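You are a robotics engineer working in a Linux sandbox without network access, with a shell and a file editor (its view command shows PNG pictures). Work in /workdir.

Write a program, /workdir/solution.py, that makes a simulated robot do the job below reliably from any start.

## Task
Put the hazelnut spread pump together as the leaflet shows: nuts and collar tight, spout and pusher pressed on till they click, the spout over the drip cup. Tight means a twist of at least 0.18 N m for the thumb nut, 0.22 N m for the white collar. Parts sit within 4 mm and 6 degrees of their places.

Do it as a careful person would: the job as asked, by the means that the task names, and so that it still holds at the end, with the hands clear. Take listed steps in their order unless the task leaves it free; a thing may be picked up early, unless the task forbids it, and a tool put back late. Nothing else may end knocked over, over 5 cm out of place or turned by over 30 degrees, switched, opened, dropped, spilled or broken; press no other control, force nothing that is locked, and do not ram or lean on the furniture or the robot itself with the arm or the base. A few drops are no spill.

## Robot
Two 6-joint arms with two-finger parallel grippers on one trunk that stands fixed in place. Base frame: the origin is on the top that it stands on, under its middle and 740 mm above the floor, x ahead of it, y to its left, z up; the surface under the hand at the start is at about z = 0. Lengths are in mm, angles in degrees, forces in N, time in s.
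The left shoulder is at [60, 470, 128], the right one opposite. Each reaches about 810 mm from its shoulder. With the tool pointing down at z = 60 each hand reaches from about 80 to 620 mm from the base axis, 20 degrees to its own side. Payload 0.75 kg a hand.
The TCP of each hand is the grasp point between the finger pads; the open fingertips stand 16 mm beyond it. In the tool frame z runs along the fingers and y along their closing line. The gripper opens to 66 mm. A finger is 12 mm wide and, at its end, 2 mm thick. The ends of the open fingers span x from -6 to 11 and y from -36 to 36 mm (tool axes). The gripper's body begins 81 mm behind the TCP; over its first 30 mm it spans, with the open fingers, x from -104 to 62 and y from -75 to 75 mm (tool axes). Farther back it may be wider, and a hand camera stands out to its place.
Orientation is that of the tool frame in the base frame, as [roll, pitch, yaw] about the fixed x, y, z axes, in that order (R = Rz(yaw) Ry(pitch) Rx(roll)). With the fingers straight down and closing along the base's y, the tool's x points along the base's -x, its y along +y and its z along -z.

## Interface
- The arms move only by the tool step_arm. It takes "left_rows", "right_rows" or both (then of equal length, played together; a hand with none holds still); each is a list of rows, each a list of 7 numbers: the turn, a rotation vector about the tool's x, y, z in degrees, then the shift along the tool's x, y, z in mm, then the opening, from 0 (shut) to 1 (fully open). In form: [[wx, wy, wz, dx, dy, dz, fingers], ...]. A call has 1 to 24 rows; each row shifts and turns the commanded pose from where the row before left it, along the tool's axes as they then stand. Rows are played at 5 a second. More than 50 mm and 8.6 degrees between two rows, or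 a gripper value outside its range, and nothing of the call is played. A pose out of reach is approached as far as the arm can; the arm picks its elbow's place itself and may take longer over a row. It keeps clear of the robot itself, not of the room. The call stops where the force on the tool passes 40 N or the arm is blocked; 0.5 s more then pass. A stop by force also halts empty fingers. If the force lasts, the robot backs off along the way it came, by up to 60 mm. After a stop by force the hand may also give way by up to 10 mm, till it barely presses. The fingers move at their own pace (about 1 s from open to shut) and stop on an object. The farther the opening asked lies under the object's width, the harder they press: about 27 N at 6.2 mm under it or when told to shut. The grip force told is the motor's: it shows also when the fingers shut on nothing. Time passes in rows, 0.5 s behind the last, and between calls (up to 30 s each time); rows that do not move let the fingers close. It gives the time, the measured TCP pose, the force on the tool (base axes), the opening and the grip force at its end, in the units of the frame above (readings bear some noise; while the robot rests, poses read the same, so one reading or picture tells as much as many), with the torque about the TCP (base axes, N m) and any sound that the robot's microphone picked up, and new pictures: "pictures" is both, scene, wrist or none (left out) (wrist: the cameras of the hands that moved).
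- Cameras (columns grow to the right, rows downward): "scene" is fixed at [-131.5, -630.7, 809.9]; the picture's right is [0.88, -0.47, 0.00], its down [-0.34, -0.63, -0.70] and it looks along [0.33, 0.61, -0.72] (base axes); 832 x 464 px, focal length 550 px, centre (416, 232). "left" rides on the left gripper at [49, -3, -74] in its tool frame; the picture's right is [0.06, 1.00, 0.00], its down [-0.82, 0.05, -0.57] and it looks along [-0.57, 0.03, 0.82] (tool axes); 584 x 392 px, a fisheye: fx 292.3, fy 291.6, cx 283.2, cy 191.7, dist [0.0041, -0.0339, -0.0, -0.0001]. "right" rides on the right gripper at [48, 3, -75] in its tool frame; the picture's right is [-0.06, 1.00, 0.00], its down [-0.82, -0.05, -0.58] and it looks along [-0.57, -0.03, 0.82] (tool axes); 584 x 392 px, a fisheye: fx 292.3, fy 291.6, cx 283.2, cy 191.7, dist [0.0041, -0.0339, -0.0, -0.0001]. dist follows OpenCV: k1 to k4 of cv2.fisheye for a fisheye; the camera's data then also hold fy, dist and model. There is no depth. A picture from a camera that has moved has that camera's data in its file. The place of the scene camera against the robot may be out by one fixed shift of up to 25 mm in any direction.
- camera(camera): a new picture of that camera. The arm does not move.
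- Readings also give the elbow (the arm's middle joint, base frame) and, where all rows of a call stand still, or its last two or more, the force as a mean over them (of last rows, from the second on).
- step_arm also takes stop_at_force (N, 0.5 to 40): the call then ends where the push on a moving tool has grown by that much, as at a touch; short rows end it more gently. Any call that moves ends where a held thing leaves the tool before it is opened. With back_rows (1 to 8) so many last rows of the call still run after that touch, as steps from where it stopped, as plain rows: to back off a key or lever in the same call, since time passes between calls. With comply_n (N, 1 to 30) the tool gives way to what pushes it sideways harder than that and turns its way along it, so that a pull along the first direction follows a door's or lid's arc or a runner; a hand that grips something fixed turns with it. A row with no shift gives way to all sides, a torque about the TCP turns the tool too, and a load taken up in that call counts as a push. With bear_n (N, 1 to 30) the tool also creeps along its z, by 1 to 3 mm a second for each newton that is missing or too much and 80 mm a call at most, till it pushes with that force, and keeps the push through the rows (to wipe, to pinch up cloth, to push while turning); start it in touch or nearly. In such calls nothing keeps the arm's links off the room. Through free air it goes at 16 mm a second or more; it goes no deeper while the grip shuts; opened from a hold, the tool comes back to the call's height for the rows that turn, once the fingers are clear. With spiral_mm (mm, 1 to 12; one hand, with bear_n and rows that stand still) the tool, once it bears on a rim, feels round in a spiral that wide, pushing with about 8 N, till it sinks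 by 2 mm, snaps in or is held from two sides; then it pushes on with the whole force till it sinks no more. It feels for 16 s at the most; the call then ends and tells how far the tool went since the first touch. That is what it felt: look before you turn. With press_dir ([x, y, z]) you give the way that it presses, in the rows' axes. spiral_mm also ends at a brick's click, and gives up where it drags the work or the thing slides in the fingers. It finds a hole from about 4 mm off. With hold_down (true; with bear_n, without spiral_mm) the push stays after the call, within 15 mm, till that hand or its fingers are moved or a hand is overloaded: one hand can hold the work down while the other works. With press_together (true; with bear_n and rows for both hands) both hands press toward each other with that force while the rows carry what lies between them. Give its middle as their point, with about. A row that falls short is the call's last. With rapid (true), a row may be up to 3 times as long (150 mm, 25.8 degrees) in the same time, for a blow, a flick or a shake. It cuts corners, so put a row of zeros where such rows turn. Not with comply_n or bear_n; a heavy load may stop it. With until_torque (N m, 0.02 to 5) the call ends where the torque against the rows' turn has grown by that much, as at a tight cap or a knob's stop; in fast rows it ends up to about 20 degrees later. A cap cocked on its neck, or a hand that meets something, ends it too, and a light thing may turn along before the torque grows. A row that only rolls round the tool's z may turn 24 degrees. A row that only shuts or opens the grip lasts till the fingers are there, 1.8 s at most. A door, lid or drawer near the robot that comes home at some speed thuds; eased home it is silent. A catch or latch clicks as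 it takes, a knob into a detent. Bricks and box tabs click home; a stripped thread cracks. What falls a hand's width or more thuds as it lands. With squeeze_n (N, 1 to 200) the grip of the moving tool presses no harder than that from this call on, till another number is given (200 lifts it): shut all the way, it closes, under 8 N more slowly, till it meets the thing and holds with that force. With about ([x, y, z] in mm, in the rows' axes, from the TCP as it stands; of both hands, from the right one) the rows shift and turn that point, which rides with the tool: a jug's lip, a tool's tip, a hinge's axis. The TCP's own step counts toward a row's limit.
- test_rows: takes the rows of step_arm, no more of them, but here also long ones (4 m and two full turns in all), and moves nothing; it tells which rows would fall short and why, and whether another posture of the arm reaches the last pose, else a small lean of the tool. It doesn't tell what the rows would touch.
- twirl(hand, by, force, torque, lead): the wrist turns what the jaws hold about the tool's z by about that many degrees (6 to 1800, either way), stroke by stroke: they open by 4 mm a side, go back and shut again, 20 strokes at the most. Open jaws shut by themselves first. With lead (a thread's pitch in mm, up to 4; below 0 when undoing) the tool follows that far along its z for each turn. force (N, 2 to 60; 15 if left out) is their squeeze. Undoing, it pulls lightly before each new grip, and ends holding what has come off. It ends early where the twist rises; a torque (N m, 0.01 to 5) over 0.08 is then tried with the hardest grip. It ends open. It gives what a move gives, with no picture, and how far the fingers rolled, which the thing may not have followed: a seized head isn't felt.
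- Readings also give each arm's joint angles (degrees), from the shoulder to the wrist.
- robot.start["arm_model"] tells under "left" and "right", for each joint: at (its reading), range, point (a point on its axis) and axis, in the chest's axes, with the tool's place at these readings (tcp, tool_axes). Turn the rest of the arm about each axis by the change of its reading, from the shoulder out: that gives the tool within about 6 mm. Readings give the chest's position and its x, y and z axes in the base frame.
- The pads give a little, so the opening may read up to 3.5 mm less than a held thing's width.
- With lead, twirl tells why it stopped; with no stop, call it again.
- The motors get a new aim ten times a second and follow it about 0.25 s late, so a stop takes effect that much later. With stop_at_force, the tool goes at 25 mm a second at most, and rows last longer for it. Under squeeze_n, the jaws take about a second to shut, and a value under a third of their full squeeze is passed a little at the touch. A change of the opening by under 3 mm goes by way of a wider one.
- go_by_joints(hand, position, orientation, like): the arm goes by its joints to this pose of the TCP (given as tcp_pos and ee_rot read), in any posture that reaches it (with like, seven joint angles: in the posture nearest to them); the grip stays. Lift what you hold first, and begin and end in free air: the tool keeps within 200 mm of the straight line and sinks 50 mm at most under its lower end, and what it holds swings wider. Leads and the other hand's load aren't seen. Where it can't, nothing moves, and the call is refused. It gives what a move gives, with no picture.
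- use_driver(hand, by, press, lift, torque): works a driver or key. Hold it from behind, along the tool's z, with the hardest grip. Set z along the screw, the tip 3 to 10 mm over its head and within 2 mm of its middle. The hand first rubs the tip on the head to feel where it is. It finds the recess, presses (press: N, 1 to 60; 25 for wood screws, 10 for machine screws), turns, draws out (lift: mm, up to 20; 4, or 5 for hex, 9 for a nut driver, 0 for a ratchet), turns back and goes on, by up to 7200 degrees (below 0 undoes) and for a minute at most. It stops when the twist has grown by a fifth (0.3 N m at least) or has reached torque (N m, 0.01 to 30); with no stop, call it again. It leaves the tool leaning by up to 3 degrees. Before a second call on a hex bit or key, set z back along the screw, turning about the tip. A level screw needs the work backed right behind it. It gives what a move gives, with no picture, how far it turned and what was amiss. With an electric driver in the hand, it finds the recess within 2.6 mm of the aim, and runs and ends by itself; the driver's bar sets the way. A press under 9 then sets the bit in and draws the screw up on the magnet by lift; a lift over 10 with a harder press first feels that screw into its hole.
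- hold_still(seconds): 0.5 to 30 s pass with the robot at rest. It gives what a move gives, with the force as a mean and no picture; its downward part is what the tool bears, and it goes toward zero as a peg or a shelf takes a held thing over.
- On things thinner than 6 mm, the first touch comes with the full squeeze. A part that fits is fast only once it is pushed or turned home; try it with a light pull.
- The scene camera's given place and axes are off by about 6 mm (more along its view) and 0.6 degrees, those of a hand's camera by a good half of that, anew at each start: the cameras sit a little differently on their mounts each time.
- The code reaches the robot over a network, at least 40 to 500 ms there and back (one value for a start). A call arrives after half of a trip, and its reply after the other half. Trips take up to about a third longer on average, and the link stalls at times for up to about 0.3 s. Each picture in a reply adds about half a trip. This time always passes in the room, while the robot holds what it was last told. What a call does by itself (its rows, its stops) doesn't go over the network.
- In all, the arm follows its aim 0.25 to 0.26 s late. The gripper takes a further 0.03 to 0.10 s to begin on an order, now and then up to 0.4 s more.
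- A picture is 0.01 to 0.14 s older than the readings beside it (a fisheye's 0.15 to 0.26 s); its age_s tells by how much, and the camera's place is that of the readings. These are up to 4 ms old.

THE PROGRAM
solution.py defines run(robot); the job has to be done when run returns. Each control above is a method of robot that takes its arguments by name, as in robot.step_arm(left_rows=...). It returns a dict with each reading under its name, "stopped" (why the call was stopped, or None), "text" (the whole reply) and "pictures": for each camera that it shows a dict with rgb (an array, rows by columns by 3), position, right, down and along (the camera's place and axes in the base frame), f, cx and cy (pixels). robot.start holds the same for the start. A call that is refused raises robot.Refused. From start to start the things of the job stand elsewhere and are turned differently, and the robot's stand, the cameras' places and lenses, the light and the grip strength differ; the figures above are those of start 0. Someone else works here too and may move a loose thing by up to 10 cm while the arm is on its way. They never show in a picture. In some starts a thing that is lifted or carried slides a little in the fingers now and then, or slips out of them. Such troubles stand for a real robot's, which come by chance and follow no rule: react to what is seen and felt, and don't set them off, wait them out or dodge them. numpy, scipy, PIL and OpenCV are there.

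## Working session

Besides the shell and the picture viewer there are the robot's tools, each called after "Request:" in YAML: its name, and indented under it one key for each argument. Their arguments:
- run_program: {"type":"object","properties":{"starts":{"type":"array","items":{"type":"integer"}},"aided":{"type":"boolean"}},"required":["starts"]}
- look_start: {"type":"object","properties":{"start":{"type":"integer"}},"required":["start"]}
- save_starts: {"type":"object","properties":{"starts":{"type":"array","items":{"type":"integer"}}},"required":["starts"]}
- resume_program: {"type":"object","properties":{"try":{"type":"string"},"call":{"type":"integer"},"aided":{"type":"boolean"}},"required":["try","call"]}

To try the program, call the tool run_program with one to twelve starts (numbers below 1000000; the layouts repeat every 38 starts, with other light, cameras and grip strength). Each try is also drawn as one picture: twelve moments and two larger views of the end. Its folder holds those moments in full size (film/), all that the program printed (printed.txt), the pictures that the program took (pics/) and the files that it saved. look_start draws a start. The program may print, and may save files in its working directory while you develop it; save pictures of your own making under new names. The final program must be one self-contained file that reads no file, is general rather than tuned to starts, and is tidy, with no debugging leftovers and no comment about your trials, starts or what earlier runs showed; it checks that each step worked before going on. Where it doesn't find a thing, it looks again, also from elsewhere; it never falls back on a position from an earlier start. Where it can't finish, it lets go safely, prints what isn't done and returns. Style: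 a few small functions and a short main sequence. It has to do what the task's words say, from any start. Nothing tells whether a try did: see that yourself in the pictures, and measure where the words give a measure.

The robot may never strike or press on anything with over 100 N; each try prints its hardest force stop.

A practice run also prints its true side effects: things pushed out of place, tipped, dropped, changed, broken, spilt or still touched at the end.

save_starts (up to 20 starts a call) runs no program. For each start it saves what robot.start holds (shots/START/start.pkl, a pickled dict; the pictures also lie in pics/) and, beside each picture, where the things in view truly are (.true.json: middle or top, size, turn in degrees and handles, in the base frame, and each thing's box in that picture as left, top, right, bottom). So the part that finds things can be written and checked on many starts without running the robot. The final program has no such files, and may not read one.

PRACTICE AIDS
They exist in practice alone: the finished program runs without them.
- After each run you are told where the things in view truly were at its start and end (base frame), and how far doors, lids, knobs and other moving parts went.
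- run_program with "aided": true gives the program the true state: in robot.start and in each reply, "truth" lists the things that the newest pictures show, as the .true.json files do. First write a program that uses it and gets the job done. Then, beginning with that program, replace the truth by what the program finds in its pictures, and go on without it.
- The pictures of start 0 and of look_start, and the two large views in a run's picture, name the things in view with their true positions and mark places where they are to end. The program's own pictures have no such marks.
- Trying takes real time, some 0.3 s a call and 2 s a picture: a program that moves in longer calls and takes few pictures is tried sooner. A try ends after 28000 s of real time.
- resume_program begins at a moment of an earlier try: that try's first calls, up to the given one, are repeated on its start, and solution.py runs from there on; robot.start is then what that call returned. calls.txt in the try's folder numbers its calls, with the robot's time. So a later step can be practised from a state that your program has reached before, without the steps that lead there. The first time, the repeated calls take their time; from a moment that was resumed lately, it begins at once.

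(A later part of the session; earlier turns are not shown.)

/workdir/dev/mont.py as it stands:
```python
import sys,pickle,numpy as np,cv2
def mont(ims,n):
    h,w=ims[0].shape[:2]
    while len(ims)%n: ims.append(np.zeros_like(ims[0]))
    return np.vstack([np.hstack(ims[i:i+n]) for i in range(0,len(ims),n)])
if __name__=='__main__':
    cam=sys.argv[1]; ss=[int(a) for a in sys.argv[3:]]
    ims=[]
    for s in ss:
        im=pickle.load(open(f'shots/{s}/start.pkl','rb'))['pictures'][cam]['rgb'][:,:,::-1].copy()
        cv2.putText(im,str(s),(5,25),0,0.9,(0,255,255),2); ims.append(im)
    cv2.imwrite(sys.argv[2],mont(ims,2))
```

```bash
cd /workdir; cat dev/vis0.py; cat dev/dim.json; cat dev/truth.py; cat dev/sheet.py
```

```text
import sys; sys.path.insert(0,'/workdir/dev')
from lab import *
from scipy.optimize import least_squares
from scipy.ndimage import map_coordinates
np.set_printoptions(precision=1,suppress=True,linewidth=200)
def app(M,X): return X@M[:3,:3].T+M[:3,3]
def proj(p,x):
    r=np.hypot(x[...,0],x[...,1])+1e-9;t=np.arctan2(r,x[...,2]);k=p['dist'];t=np.minimum(t,1.5)
    td=t*(1+k[0]*t**2+k[1]*t**4+k[2]*t**6+k[3]*t**8)
    return np.stack([p['f']*td*x[...,0]/r+p['cx']-.5*OFF,p['fy']*td*x[...,1]/r+p['cy']-.5*OFF],-1)
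OFF=0
def ray(p,u):
    u=np.asarray(u,float);x=(u[...,0]-p['cx']+.5*OFF)/p['f'];y=(u[...,1]-p['cy']+.5*OFF)/p['fy'];td=np.hypot(x,y)+1e-9;t=td.copy();k=p['dist']
    for _ in range(8): t=td/(1+k[0]*t**2+k[1]*t**4+k[2]*t**6+k[3]*t**8)
    return np.stack([np.sin(t)*x/td,np.sin(t)*y/td,np.cos(t)],-1)
class Solid:
    def __init__(s,size,z0,z1,bore=0,at=(0,0,0),R=np.eye(3)):
        s.size,s.z0,s.z1,s.bore,s.at=size,z0,z1,bore,T(R,at)
    def edges(s,eye):
        P=[];D=[]
        def line(a,b,n=None):
            a,b=np.array(a,float),np.array(b,float);n=n or 24
            P.append(a+np.outer((np.arange(n)+.5)/n,b-a));D.append(np.tile((b-a)/n,(n,1)))
        def circle(r,z,n=36):
            a=np.arange(n)*2*np.pi/n
            P.append(np.c_[r*np.cos(a),r*np.sin(a),0*a+z]);D.append(np.c_[-np.sin(a),np.cos(a),0*a]*r*2*np.pi/n)
        if s.z0==s.z1 and np.isscalar(s.size):
            e=eye-(0,0,s.z0);d=np.linalg.norm(e);r=s.size;circle(r*np.sqrt(1-r*r/d/d),0)
            R=Rot.align_vectors([e],[[0,0,1]])[0].as_matrix()
            return P[0]@R.T+e*r*r/d/d+(0,0,s.z0),D[0]@R.T
        if np.isscalar(s.size):
            r=s.size;a=np.arctan2(eye[1],eye[0]);b=np.arccos(min(1,r/np.hypot(*eye[:2])))
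            for z in (s.z0,s.z1): circle(r,z)
            for t in (a-b,a+b): line((r*np.cos(t),r*np.sin(t),s.z0),(r*np.cos(t),r*np.sin(t),s.z1),12)
        else:
            x,y=s.size;c=[(x,y),(-x,y),(-x,-y),(x,-y)]
            for i in range(4):
                for z in (s.z0,s.z1): line((*c[i],z),(*c[i-1],z))
                line((*c[i],s.z0),(*c[i],s.z1),12)
        if s.bore:
            if np.isscalar(s.bore): circle(s.bore,s.z1,48)
            else:
                x,y=s.bore;c=[(x,y),(-x,y),(-x,-y),(x,-y)]
                for i in range(4): line((*c[i],s.z1),(*c[i-1],s.z1))
        return np.vstack(P),np.vstack(D)
    def hides(s,eye,X):
        d=X-eye;d=np.where(abs(d)<1e-9,1e-9,d);n=np.linalg.norm(d,axis=1)
        def slab(i,a,b):
            t=((a-eye[i])/d[:,i],(b-eye[i])/d[:,i]);return np.minimum(*t),np.maximum(*t)
        def span(size,e):
            if np.isscalar(size):
                a=(d[:,:2]**2).sum(1);b=d[:,:2]@eye[:2];q=b*b-a*(eye[:2]@eye[:2]-(size+e)**2);q=np.sqrt(np.maximum(q,0))
                return (-b-q)/a,(-b+q)/a
            (a,b),(c,f)=slab(0,-size[0]-e,size[0]+e),slab(1,-size[1]-e,size[1]+e)
            return np.maximum(a,c),np.minimum(b,f)
        a,b=span(s.size,-.1);c,f=slab(2,s.z0+.1,s.z1-.1) if s.z1>s.z0 else slab(2,s.z0-.6*s.size,s.z0+.6*s.size)
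        if s.z0==s.z1: a,b=span(s.size*.75,0)
        a,b=np.maximum(np.maximum(a,c),0),np.minimum(np.minimum(b,f),1-.3/n)
        hit=b>a+1e-6
        if s.bore:
            c,f=span(s.bore,.1);hit&=~((c<=a)&(f>=b))
        return hit
DIM=dict(hx=88,hy=66,hz=80,well=50,sx=68,sr=9,sz=100,pr=4,pz=127,tx=42,ty0=66,ty1=140,tz=8,tix=36,tiy=29,tiyc=104,
 lr=48,lri=46,lz=93,cx=88,cy=52,cz=6,br=21,bri=17,bz=24,chx=68,chr=5,
 tr=16,fr=21,fz=110,bore=13.5,bzz=122,hr=12.5,hz1=14,rr=5,rz=92,ringr=12,ringi=6.5,ringz=16,nr=13.7,ni=3.3,nz=16,colr=28,coli=7,colz=28,
 pur=20,puz0=4,puz1=17,spr=12,spz=70,cupx=35,cupy=27.5,cupz=18,hubr=13.5,hubz=26,pegr=5,pegz=37,tubr=6,tubz=17,tubl=104,spc=48,ballr=8,ballz=35,bkz=28)
def shapes(d):
    g=type('G',(),d);S=Solid
    return {'pump housing':[S((g.hx,g.hy),0,g.hz,g.well),*[S(r,a,b,0,(s*g.sx,0,0)) for s in (1,-1) for r,a,b in ((g.sr,g.hz,g.sz),(g.pr,g.sz,g.pz))],S((g.tx,(g.ty1-g.ty0)/2),0,g.tz,0,(0,-(g.ty1+g.ty0)/2,0)),S((g.tix,g.tiy),g.tz-.21,g.tz,0,(0,-g.tiyc,0))],
    'yellow liner':[S(g.lr,0,g.lz,g.lri)],
    'pump cover':[S((g.cx,g.cy),0,g.cz),S(g.br,g.cz,g.bz,g.bri),*[S(g.chr,g.cz-.21,g.cz,0,(s*g.chx,0,0)) for s in (1,-1)]],
    'white barrel':[S(g.tr,0,g.fz),S(g.fr,g.fz,g.bzz,g.bore)],
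    'blue piston':[S(g.hr,0,g.hz1),S(g.rr,g.hz1,g.rz)],
    'red portion ring':[S(g.ringr,0,g.ringz,g.ringi)],'thumb nut':[S(g.nr,0,g.nz,g.ni)],'white collar':[S(g.colr,0,g.colz,g.coli)],
    'brown pusher':[S(g.pur,g.puz0,g.puz1)],'return spring':[S(g.spr,0,g.spz)],'drip cup':[S((g.cupx,g.cupy),0,g.cupz)],
    'steel spout':[S(g.hubr,0,g.hubz),S(g.pegr,g.hubz,g.pegz),S(g.tubr,g.hubr,g.tubl,0,(0,0,g.tubz),rx(90))],
    'valve ball':[S(g.ballr,g.ballz,g.ballz)],'draining block':[S((120,30),0,g.bkz)]}
def frame(t,d=DIM):
    M=T(rz(t['yaw']),(*t['centre'][:2],0))
    if t['name']=='pump housing': M=M@T(p=(0,(d['ty1']-d['hy'])/2,0))
    if t['name']=='steel spout': M=M@T(p=(0,d['spc'],0))
    return M
def samples(scene,C):
    """scene: list of (solids,M). world points, tangents, owner"""
    P=[];D=[];O=[]
    for k,(S,M) in enumerate(scene):
        for s in S:
            A=M@s.at;p,d=s.edges(app(inv(A),C[:3,3]));P.append(app(A,p));D.append(d@A[:3,:3].T);O.append(np.full(len(p),k))
    return np.vstack(P),np.vstack(D),np.concatenate(O)
def visible(scene,C,P):
    v=np.ones(len(P),bool)
    for S,M in scene:
        for s in S:
            A=inv(M@s.at);v&=~s.hides(app(A,C[:3,3]),app(A,P))
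    return v
def fingermask(ps):
    g=np.array([p['rgb'].astype(np.float32) for p in ps]);m=np.median(g,0)
    k=((m.max(2)<85)&(m[...,2]-m[...,0]<14)).astype(np.uint8)
    k=cv2.morphologyEx(k,cv2.MORPH_CLOSE,np.ones((9,9)))
    return cv2.dilate(k,np.ones((7,7)))==0
def prep(p):
    im=cv2.GaussianBlur(cv2.cvtColor(p['rgb'].astype(np.float32)/255,cv2.COLOR_RGB2Lab),(0,0),.6)
    return cv2.Sobel(im,cv2.CV_32F,1,0)/8,cv2.Sobel(im,cv2.CV_32F,0,1)/8
def strength(G,u,n):
    mx,my=u[...,0].astype(np.float32),u[...,1].astype(np.float32)
    gx,gy=[cv2.remap(g,mx,my,cv2.INTER_LINEAR) for g in G]
    a=np.linalg.norm(gx*n[...,0,None]+gy*n[...,1,None],axis=-1);b=np.linalg.norm(gx*n[...,1,None]-gy*n[...,0,None],axis=-1)
    return np.maximum(a-b,0)
def view(p,scene,C,mask):
    P,D,O=samples(scene,C);Ci=inv(C);x=app(Ci,P);u=proj(p,x);t=proj(p,app(Ci,P+D*.01))-u;L=np.linalg.norm(t,axis=1)+1e-9
    n=np.c_[-t[:,1],t[:,0]]/L[:,None]
    k=(u[:,0]>3)&(u[:,0]<580)&(u[:,1]>3)&(u[:,1]<388)&(x[:,2]>20)
    k[k]=mask[u[k,1].astype(int),u[k,0].astype(int)];k[k]=visible(scene,C,P[k])
    return np.flatnonzero(k),P[k],u[k],n[k],np.minimum(L[k]*100/3,1.5),O[k]
def match(G,u,n,sig):
    t=np.arange(-3*sig,3*sig+.01,.5 if sig>1 else .25)
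    g=strength(G,u[:,None]+t[None,:,None]*n[:,None],n[:,None])
    sc=g/(g+6)*np.exp(-t*t/(2*sig*sig*2))
    sc[:,1:-1]*=(g[:,1:-1]>=g[:,:-2])&(g[:,1:-1]>=g[:,2:]);sc[:,[0,-1]]=0
    j=np.clip(sc.argmax(1),1,len(t)-2);i=np.arange(len(u))
    w=g**4*(abs(t[None]-t[j][:,None])<1.3)+1e-12
    return (w*t).sum(1)/w.sum(1),(g[i,j]/(g[i,j]+2))**2*(sc[i,j]>0)
def fitcam(p,G,scene,C,mask,sigs=(6,4,3,2,1.5,1,1),C0=None):
    C0=C if C0 is None else C0
    for sig in sigs:
        _,P,u,n,w,O=view(p,scene,C,mask)
        if len(P)<10: break
        d,q=match(G,u,n,sig);w=w*q;x0=app(inv(C),P)
        J=np.stack([((proj(p,app(inv(T(rv(e[:3]),e[3:])),x0))-u)*n).sum(1)/.01 for e in np.eye(6)*.01],1)
        x=np.zeros(6);E=inv(C)@C0;e0=np.r_[rotvec(E[:3,:3]),E[:3,3]];W0=np.diag([.5]*3+[.02]*3)
        for _ in range(6):
            r=d-J@x;ww=w/(1+(r/(.4*sig))**2)**2
            H=(J.T*ww)@J;x=np.linalg.solve(H+W0,(J.T*ww)@d+W0@e0)
        C=C@T(rv(x[:3]),x[3:])
    return C,(ww.sum() if len(P)>=10 else 0),np.sqrt(np.diag(inv(H+W0))) if len(P)>=10 else np.ones(6)*99
def score(p,G,scene,C,mask):
    _,P,u,n,w,O=view(p,scene,C,mask)
    if len(P)<10: return 0
    g=strength(G,u[:,None],n[:,None])[:,0];return (w*g/(g+2)).sum()/(w.sum()+30)
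def coarse(p,G,scene,C,mask,span=10):
    _,P,u,n,w,O=view(p,scene,C,mask|True);x0=app(inv(C),P)
    Gs=[cv2.GaussianBlur(g,(0,0),1.5) for g in G];out=[]
    for a in np.arange(-span,span+.1,.6):
        for c in (-4,-2,0,2,4):
            Rs=[rv([a,b,c]) for b in np.arange(-span,span+.1,.6)]
            U=proj(p,np.array([x0@R for R in Rs]));g=strength(Gs,U,n[None]);ui=np.clip(U,0,(583,391)).astype(int)
            s=(w*g/(g+2)*mask[ui[...,1],ui[...,0]]).sum(1);j=s.argmax();out.append((s[j],Rs[j]))
    out.sort(key=lambda o:-o[0])
    c=[fitcam(p,G,scene,C@T(R),mask,C0=C) for s,R in out[:8]]
    return max(c,key=lambda c:c[1])
def draw(p,scene,C,mask,z=2):
    im=cv2.resize(p['rgb'][...,::-1],None,fx=z,fy=z,interpolation=cv2.INTER_CUBIC)
    _,P,u,n,w,O=view(p,scene,C,mask)
    for a in np.round((u+.5)*z-.5).astype(int): cv2.circle(im,tuple(map(int,a)),1 if z>2 else 0,(0,255,0),-1)
    return im[::-1,::-1].copy()
{"hx": 88, "hy": 65.69033272610584, "hz": 81.79259517719714, "well": 50.45796297695987, "sx": 72.15349675709122, "sr": 7.930214365937186, "sz": 104.31078983073942, "pr": 2.6094532305480453, "pz": 126.34738858095105, "tx": 42.03762474916347, "ty0": 60, "ty1": 140.37020977039012, "tz": 8.270071685000726, "tix": 36.52511439655757, "tiy": 29.17577205014853, "tiyc": 103.62735766607925, "lr": 48.75054207295735, "lri": 46.90550592736978, "lz": 92.62883679035929, "cx": 88, "cy": 52, "cz": 5.224327565513052, "br": 20.543254917003225, "bri": 16.828972573911646, "bz": 22.82355965640468, "chx": 71.7623373590452, "chr": 3.605876356089069, "tr": 16.072872994491085, "fr": 20.800869250249015, "fz": 107.21438242321088, "bore": 13.731914457722482, "bzz": 121.13684780596009, "hr": 12.13610198184253, "hz1": 16.695285262827053, "rr": 5.756313818880663, "rz": 90.81413826539493, "ringr":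 11.864597407353616, "ringi": 6.284288698165145, "ringz": 15.176942151368138, "nr": 13.664293608806613, "ni": 3.2907423992863927, "nz": 14.735523483021078, "colr": 26.91922614386402, "coli": 6.482033874954082, "colz": 27.1200793056778, "pur": 19.801330685322938, "puz0": 4, "puz1": 17, "spr": 12, "spz": 70, "cupx": 35, "cupy": 27.5, "cupz": 18, "hubr": 13.3709155294168, "hubz": 24.958330613312693, "pegr": 4.798566692837579, "pegz": 36.651748952394485, "tubr": 3.7818049729316243, "tubz": 14.673026865126822, "tubl": 108, "spc": 48, "ballr": 7.427071212081844, "ballz": 35, "bkz": 27.231835759481704}import json,numpy as np
def things(s):
    seen={}
    for c in ['scene','left','right']:
        d=json.load(open(f'/workdir/shots/{s}/pics/000_{c}.true.json'))
        for t in d['things']: seen[(t['name'],tuple(t['centre']))]=t
    return list(seen.values())
import sys; sys.path.insert(0,'/workdir/dev')
from lab import *
from mont import mont
def pics(run):
    return [(i,c,p,r) for i,(n,kw,r) in enumerate(load(run)) for c,p in r.get('pictures',{}).items()]
if __name__=='__main__':
    P=pics(sys.argv[1]);a,b=int(sys.argv[3]),int(sys.argv[4])
    ims=[]
    for k,(i,c,p,r) in list(enumerate(P))[a:b]:
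        if c=='scene':continue
        im=p['rgb'][::-1,::-1,::-1].copy();cv2.putText(im,f'{k} c{i} {c[0]}',(5,25),0,0.7,(0,255,255),2);ims.append(im)
    cv2.imwrite(sys.argv[2],mont(ims,3));print(len(P))
```

View /workdir/start0/pics/000_scene.png

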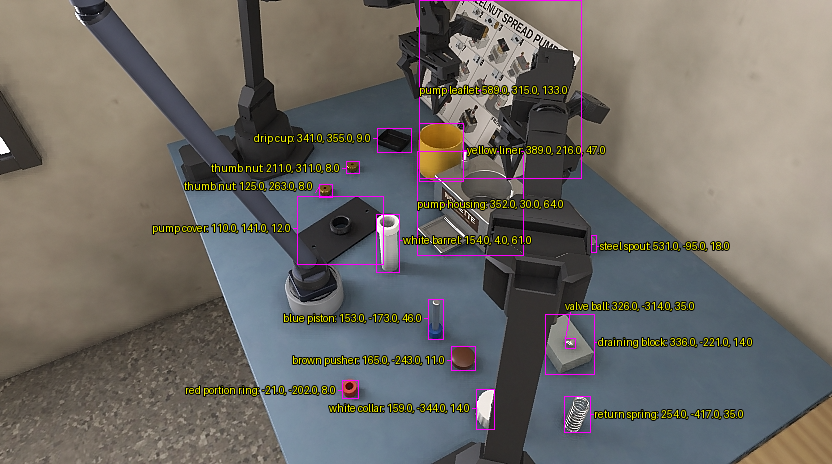

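```bash
cd /workdir; export OMP_NUM_THREADS=1; python3 dev/sheet.py runs/005_start0 /tmp/a.png 0 15; python3 dev/sheet.py runs/005_start0 /tmp/b.png 15 27; python3 dev/sheet.py runs/005_start0 /tmp/c.png 27 40; cat dev/fing.py; cat dev/errfit2.py; cat dev/mont.py; ls runs/005_start0 runs/004_start0; cat runs/005_start0/printed.txt | tail -30
```

```text
37
37
37
from vis0 import *
from sheet import pics
np.set_printoptions(precision=2,suppress=True,linewidth=220)
P=pics('../runs/006_start0')[3:9]
def pts(m,gap):
    ax,ay,az,bx,cx,cy,oy,dx,dy=m;X=[];D=[]
    for s in (1,-1):
        for a,b,n in (((ax,ay,az),(bx,ay,az),8),((bx,ay,az),(cx,cy,-30),30),((ax,oy,az),(dx,dy,-15),30)):
            a,b=[(np.array(v)+(0,gap/2,0))*(1,s,1) for v in (a,b)]
            X.append(a+np.outer(np.linspace(.1,.9,n),b-a));D.append(np.tile((b-a)/n,(n,1)))
    return np.vstack(X),np.vstack(D)
def mount(r,h,p): return inv(pose(r,h))@campose(p)
i,c,p,r=P[0];C=mount(r,c,p)
# first guess from picked corners
obs=[(66,(180,143.5),(186,167.5),(375.5,131.5),(373,156.5)),(40,(216.5,140),(221,165),(337.5,132.5),(336.3,158)),(13.2,(256,137),(259,163),(296.5,134),(296.5,160))]
def res(x):
    Ci=inv(T(p=(0,x[4],0))@C);o=[]
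    for g,*u in obs:
        X=np.array([(x[0],-g/2-x[1],x[2]),(x[3],-g/2-x[1],x[2]),(x[0],g/2+x[1],x[2]),(x[3],g/2+x[1],x[2])]);o.append(proj(p,app(Ci,X))-u)
    return np.ravel(o)
s=least_squares(res,[5,0,16,-5,0]);print(s.x,abs(s.fun).max())
x=s.x;C1=T(p=(0,x[4],0))@C
def lineres(y,items,a0,z):
    o=[]
    for g,sg,u in items:
        a=np.array([a0[0],sg*(g/2+a0[1]),a0[2]])-C1[:3,3];b=np.array([y[0],sg*(g/2+y[1]),z])-C1[:3,3];n=np.cross(a,b);o.append(n@(C1[:3,:3]@ray(p,u))/np.linalg.norm(n)*292)
    return o
s1=least_squares(lineres,[-20,4],args=([(40,-1,(177,391)),(40,1,(390,370)),(13.2,-1,(228.5,391)),(13.2,1,(342,391)),(66,-1,(150,298)),(66,1,(438,370))],(x[3],x[1],x[2]),-30));print(s1.x,s1.fun)
s2=least_squares(lineres,[20,14],args=([(40,-1,(150,168)),(40,1,(439,168.5)),(13.2,-1,(150,189)),(13.2,1,(439,197)),(0,-1,(150,207)),(0,1,(405,202))],(x[0],x[1]+1,x[2]),-15));print(s2.x,s2.fun)
m=np.r_[x[0],x[1],x[2],x[3],s1.x,x[1]+1,s2.x]
def refine(m,C,items,free,sigs):
    x=np.r_[m,np.zeros(6)]
    f=lambda x:T(rv(x[9:12]),x[12:15])
    for sig in sigs:
        Z=[]
        for p,G,g in items:
            X,D=pts(x[:9],g);Ci=inv(C@f(x));u=proj(p,app(Ci,X));t=proj(p,app(Ci,X+D*.01))-u;n=np.c_[-t[:,1],t[:,0]]/np.linalg.norm(t,axis=1)[:,None]
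            d,q=match(G,u,n,sig);q*=(u[:,1]<388);Z.append((u+d[:,None]*n,n,np.sqrt(q)))
        def res(y):
            z=x.copy();z[free]=y;Ci=inv(C@f(z))
            return np.r_[np.concatenate([((proj(p,app(Ci,pts(z[:9],g)[0]))-u)*n).sum(1)*q for (p,G,g),(u,n,q) in zip(items,Z)]),z[9:12]*.6,z[12:]*.03]
        s=least_squares(res,x[free],loss='cauchy',f_scale=.3*sig);x[free]=s.x
    return x[:9],C@f(x),np.median(abs(s.fun)),np.sqrt(np.diag(inv(s.jac.T@s.jac)))*.3
items=[(p,prep(p),r['right_finger_gap']) for i,c,p,r in P]
m,C2,e,sd=refine(m,C1,items,np.arange(15),(3,2,1,1));print(m,C2[:3,3],rotvec(C2[:3,:3].T@C[:3,:3]),e)
for h in SIDE:
    O=[]
    for st in range(0,24):
        r=pickle.load(open(f'../shots/{st}/start.pkl','rb'));p=r['pictures'][h];C=mount(r,h,p)
        _,C3,e,sd=refine(m,C,[(p,prep(p),r[h+'_finger_gap'])],np.arange(9,15),(12,8,5,3,2,1,1));O.append(np.r_[C3[:3,3]-C[:3,3],rotvec(C3[:3,:3]@C[:3,:3].T),e])
        if st<8: print(h,st,O[-1],sd)
    print(np.median(O,0),np.std(O,0))
from vis0 import *
exec(open('errfit.py').read().split('for h in SIDE:\n    G=')[0])
def fk2(h,q,b,l):
    s=SIDE[h]
    return T(rv(b[:3]),np.array((60,470*s,128))+b[3:])@T(rz(-s*q[0]))@T(ry(q[1]))@T(ry(q[2]),(60,0,300+l[0]))@T(rz(-s*q[3]))@T(ry(q[4]),(0,0,L2+l[1]))@T(rz(-s*q[5]),(0,0,L3))
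for h in SIDE:
    G=[f for f in F if f['h']==h and f['i'] not in (75,105,36,30,33,39,102,108)]
    for f in G:
        f['M']=pose(f['r'],h);f['q']=ik(h,f['M']);f['cam']=inv(f['M'])@campose(f['p']);f['g']=grav(h,f['q'])
    def res(x,mode):
        o=[]
        for f in G:
            dq=x[:6]+x[12:18]*f['g']*('g' in mode)
            E=inv(fk2(h,f['q']+dq,x[18:24]*np.repeat(['r' in mode,'t' in mode],3),x[24:26]*('l' in mode))@f['cam']@T(rv(x[6:9]),x[9:12]))@f['C']
            o.append(np.r_[rotvec(E[:3,:3])*4,E[:3,3]])
        return np.r_[np.concatenate(o),x*.03,x[6:9]*1,x[9:12]*.1]
    for mode in ('t','r','l','rt','tg','rtg','rtgl'):
        s=least_squares(res,np.zeros(26),args=(mode,),loss='soft_l1');r=s.fun[:6*len(G)].reshape(-1,6)/[4,4,4,1,1,1]
        print(h,mode,'rms',np.sqrt((r**2).mean(0)),'\n  off',s.x[:6],'mount',s.x[6:12],'\n  flex',s.x[12:18],s.x[18:])
        if mode=='tg':
            for f,e in zip(G,r): print('     ',f['i'],f['q'].round(),e)
import sys,pickle,numpy as np,cv2
def mont(ims,n):
    h,w=ims[0].shape[:2]
    while len(ims)%n: ims.append(np.zeros_like(ims[0]))
    return np.vstack([np.hstack(ims[i:i+n]) for i in range(0,len(ims),n)])
if __name__=='__main__':
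    cam=sys.argv[1]; ss=[int(a) for a in sys.argv[3:]]
    ims=[]
    for s in ss:
        im=pickle.load(open(f'shots/{s}/start.pkl','rb'))['pictures'][cam]['rgb'][:,:,::-1].copy()
        cv2.putText(im,str(s),(5,25),0,0.9,(0,255,255),2); ims.append(im)
    cv2.imwrite(sys.argv[2],mont(ims,2))
runs/004_start0:
calls.txt
film
film.png
pics
printed.txt
solution.py

runs/005_start0:
calls.txt
film
film.png
fit.pkl
fit2.pkl
log.pkl
pics
printed.txt
solution.py
dict_keys(['pump housing', 'yellow liner', 'pump cover', 'white barrel', 'valve ball', 'return spring', 'blue piston', 'red portion ring', 'drip cup', 'thumb nut', 'white collar', 'steel spout', 'brown pusher', 'draining block', 'pump leaflet'])
skip [154.   4. 121.] 0 -30
```

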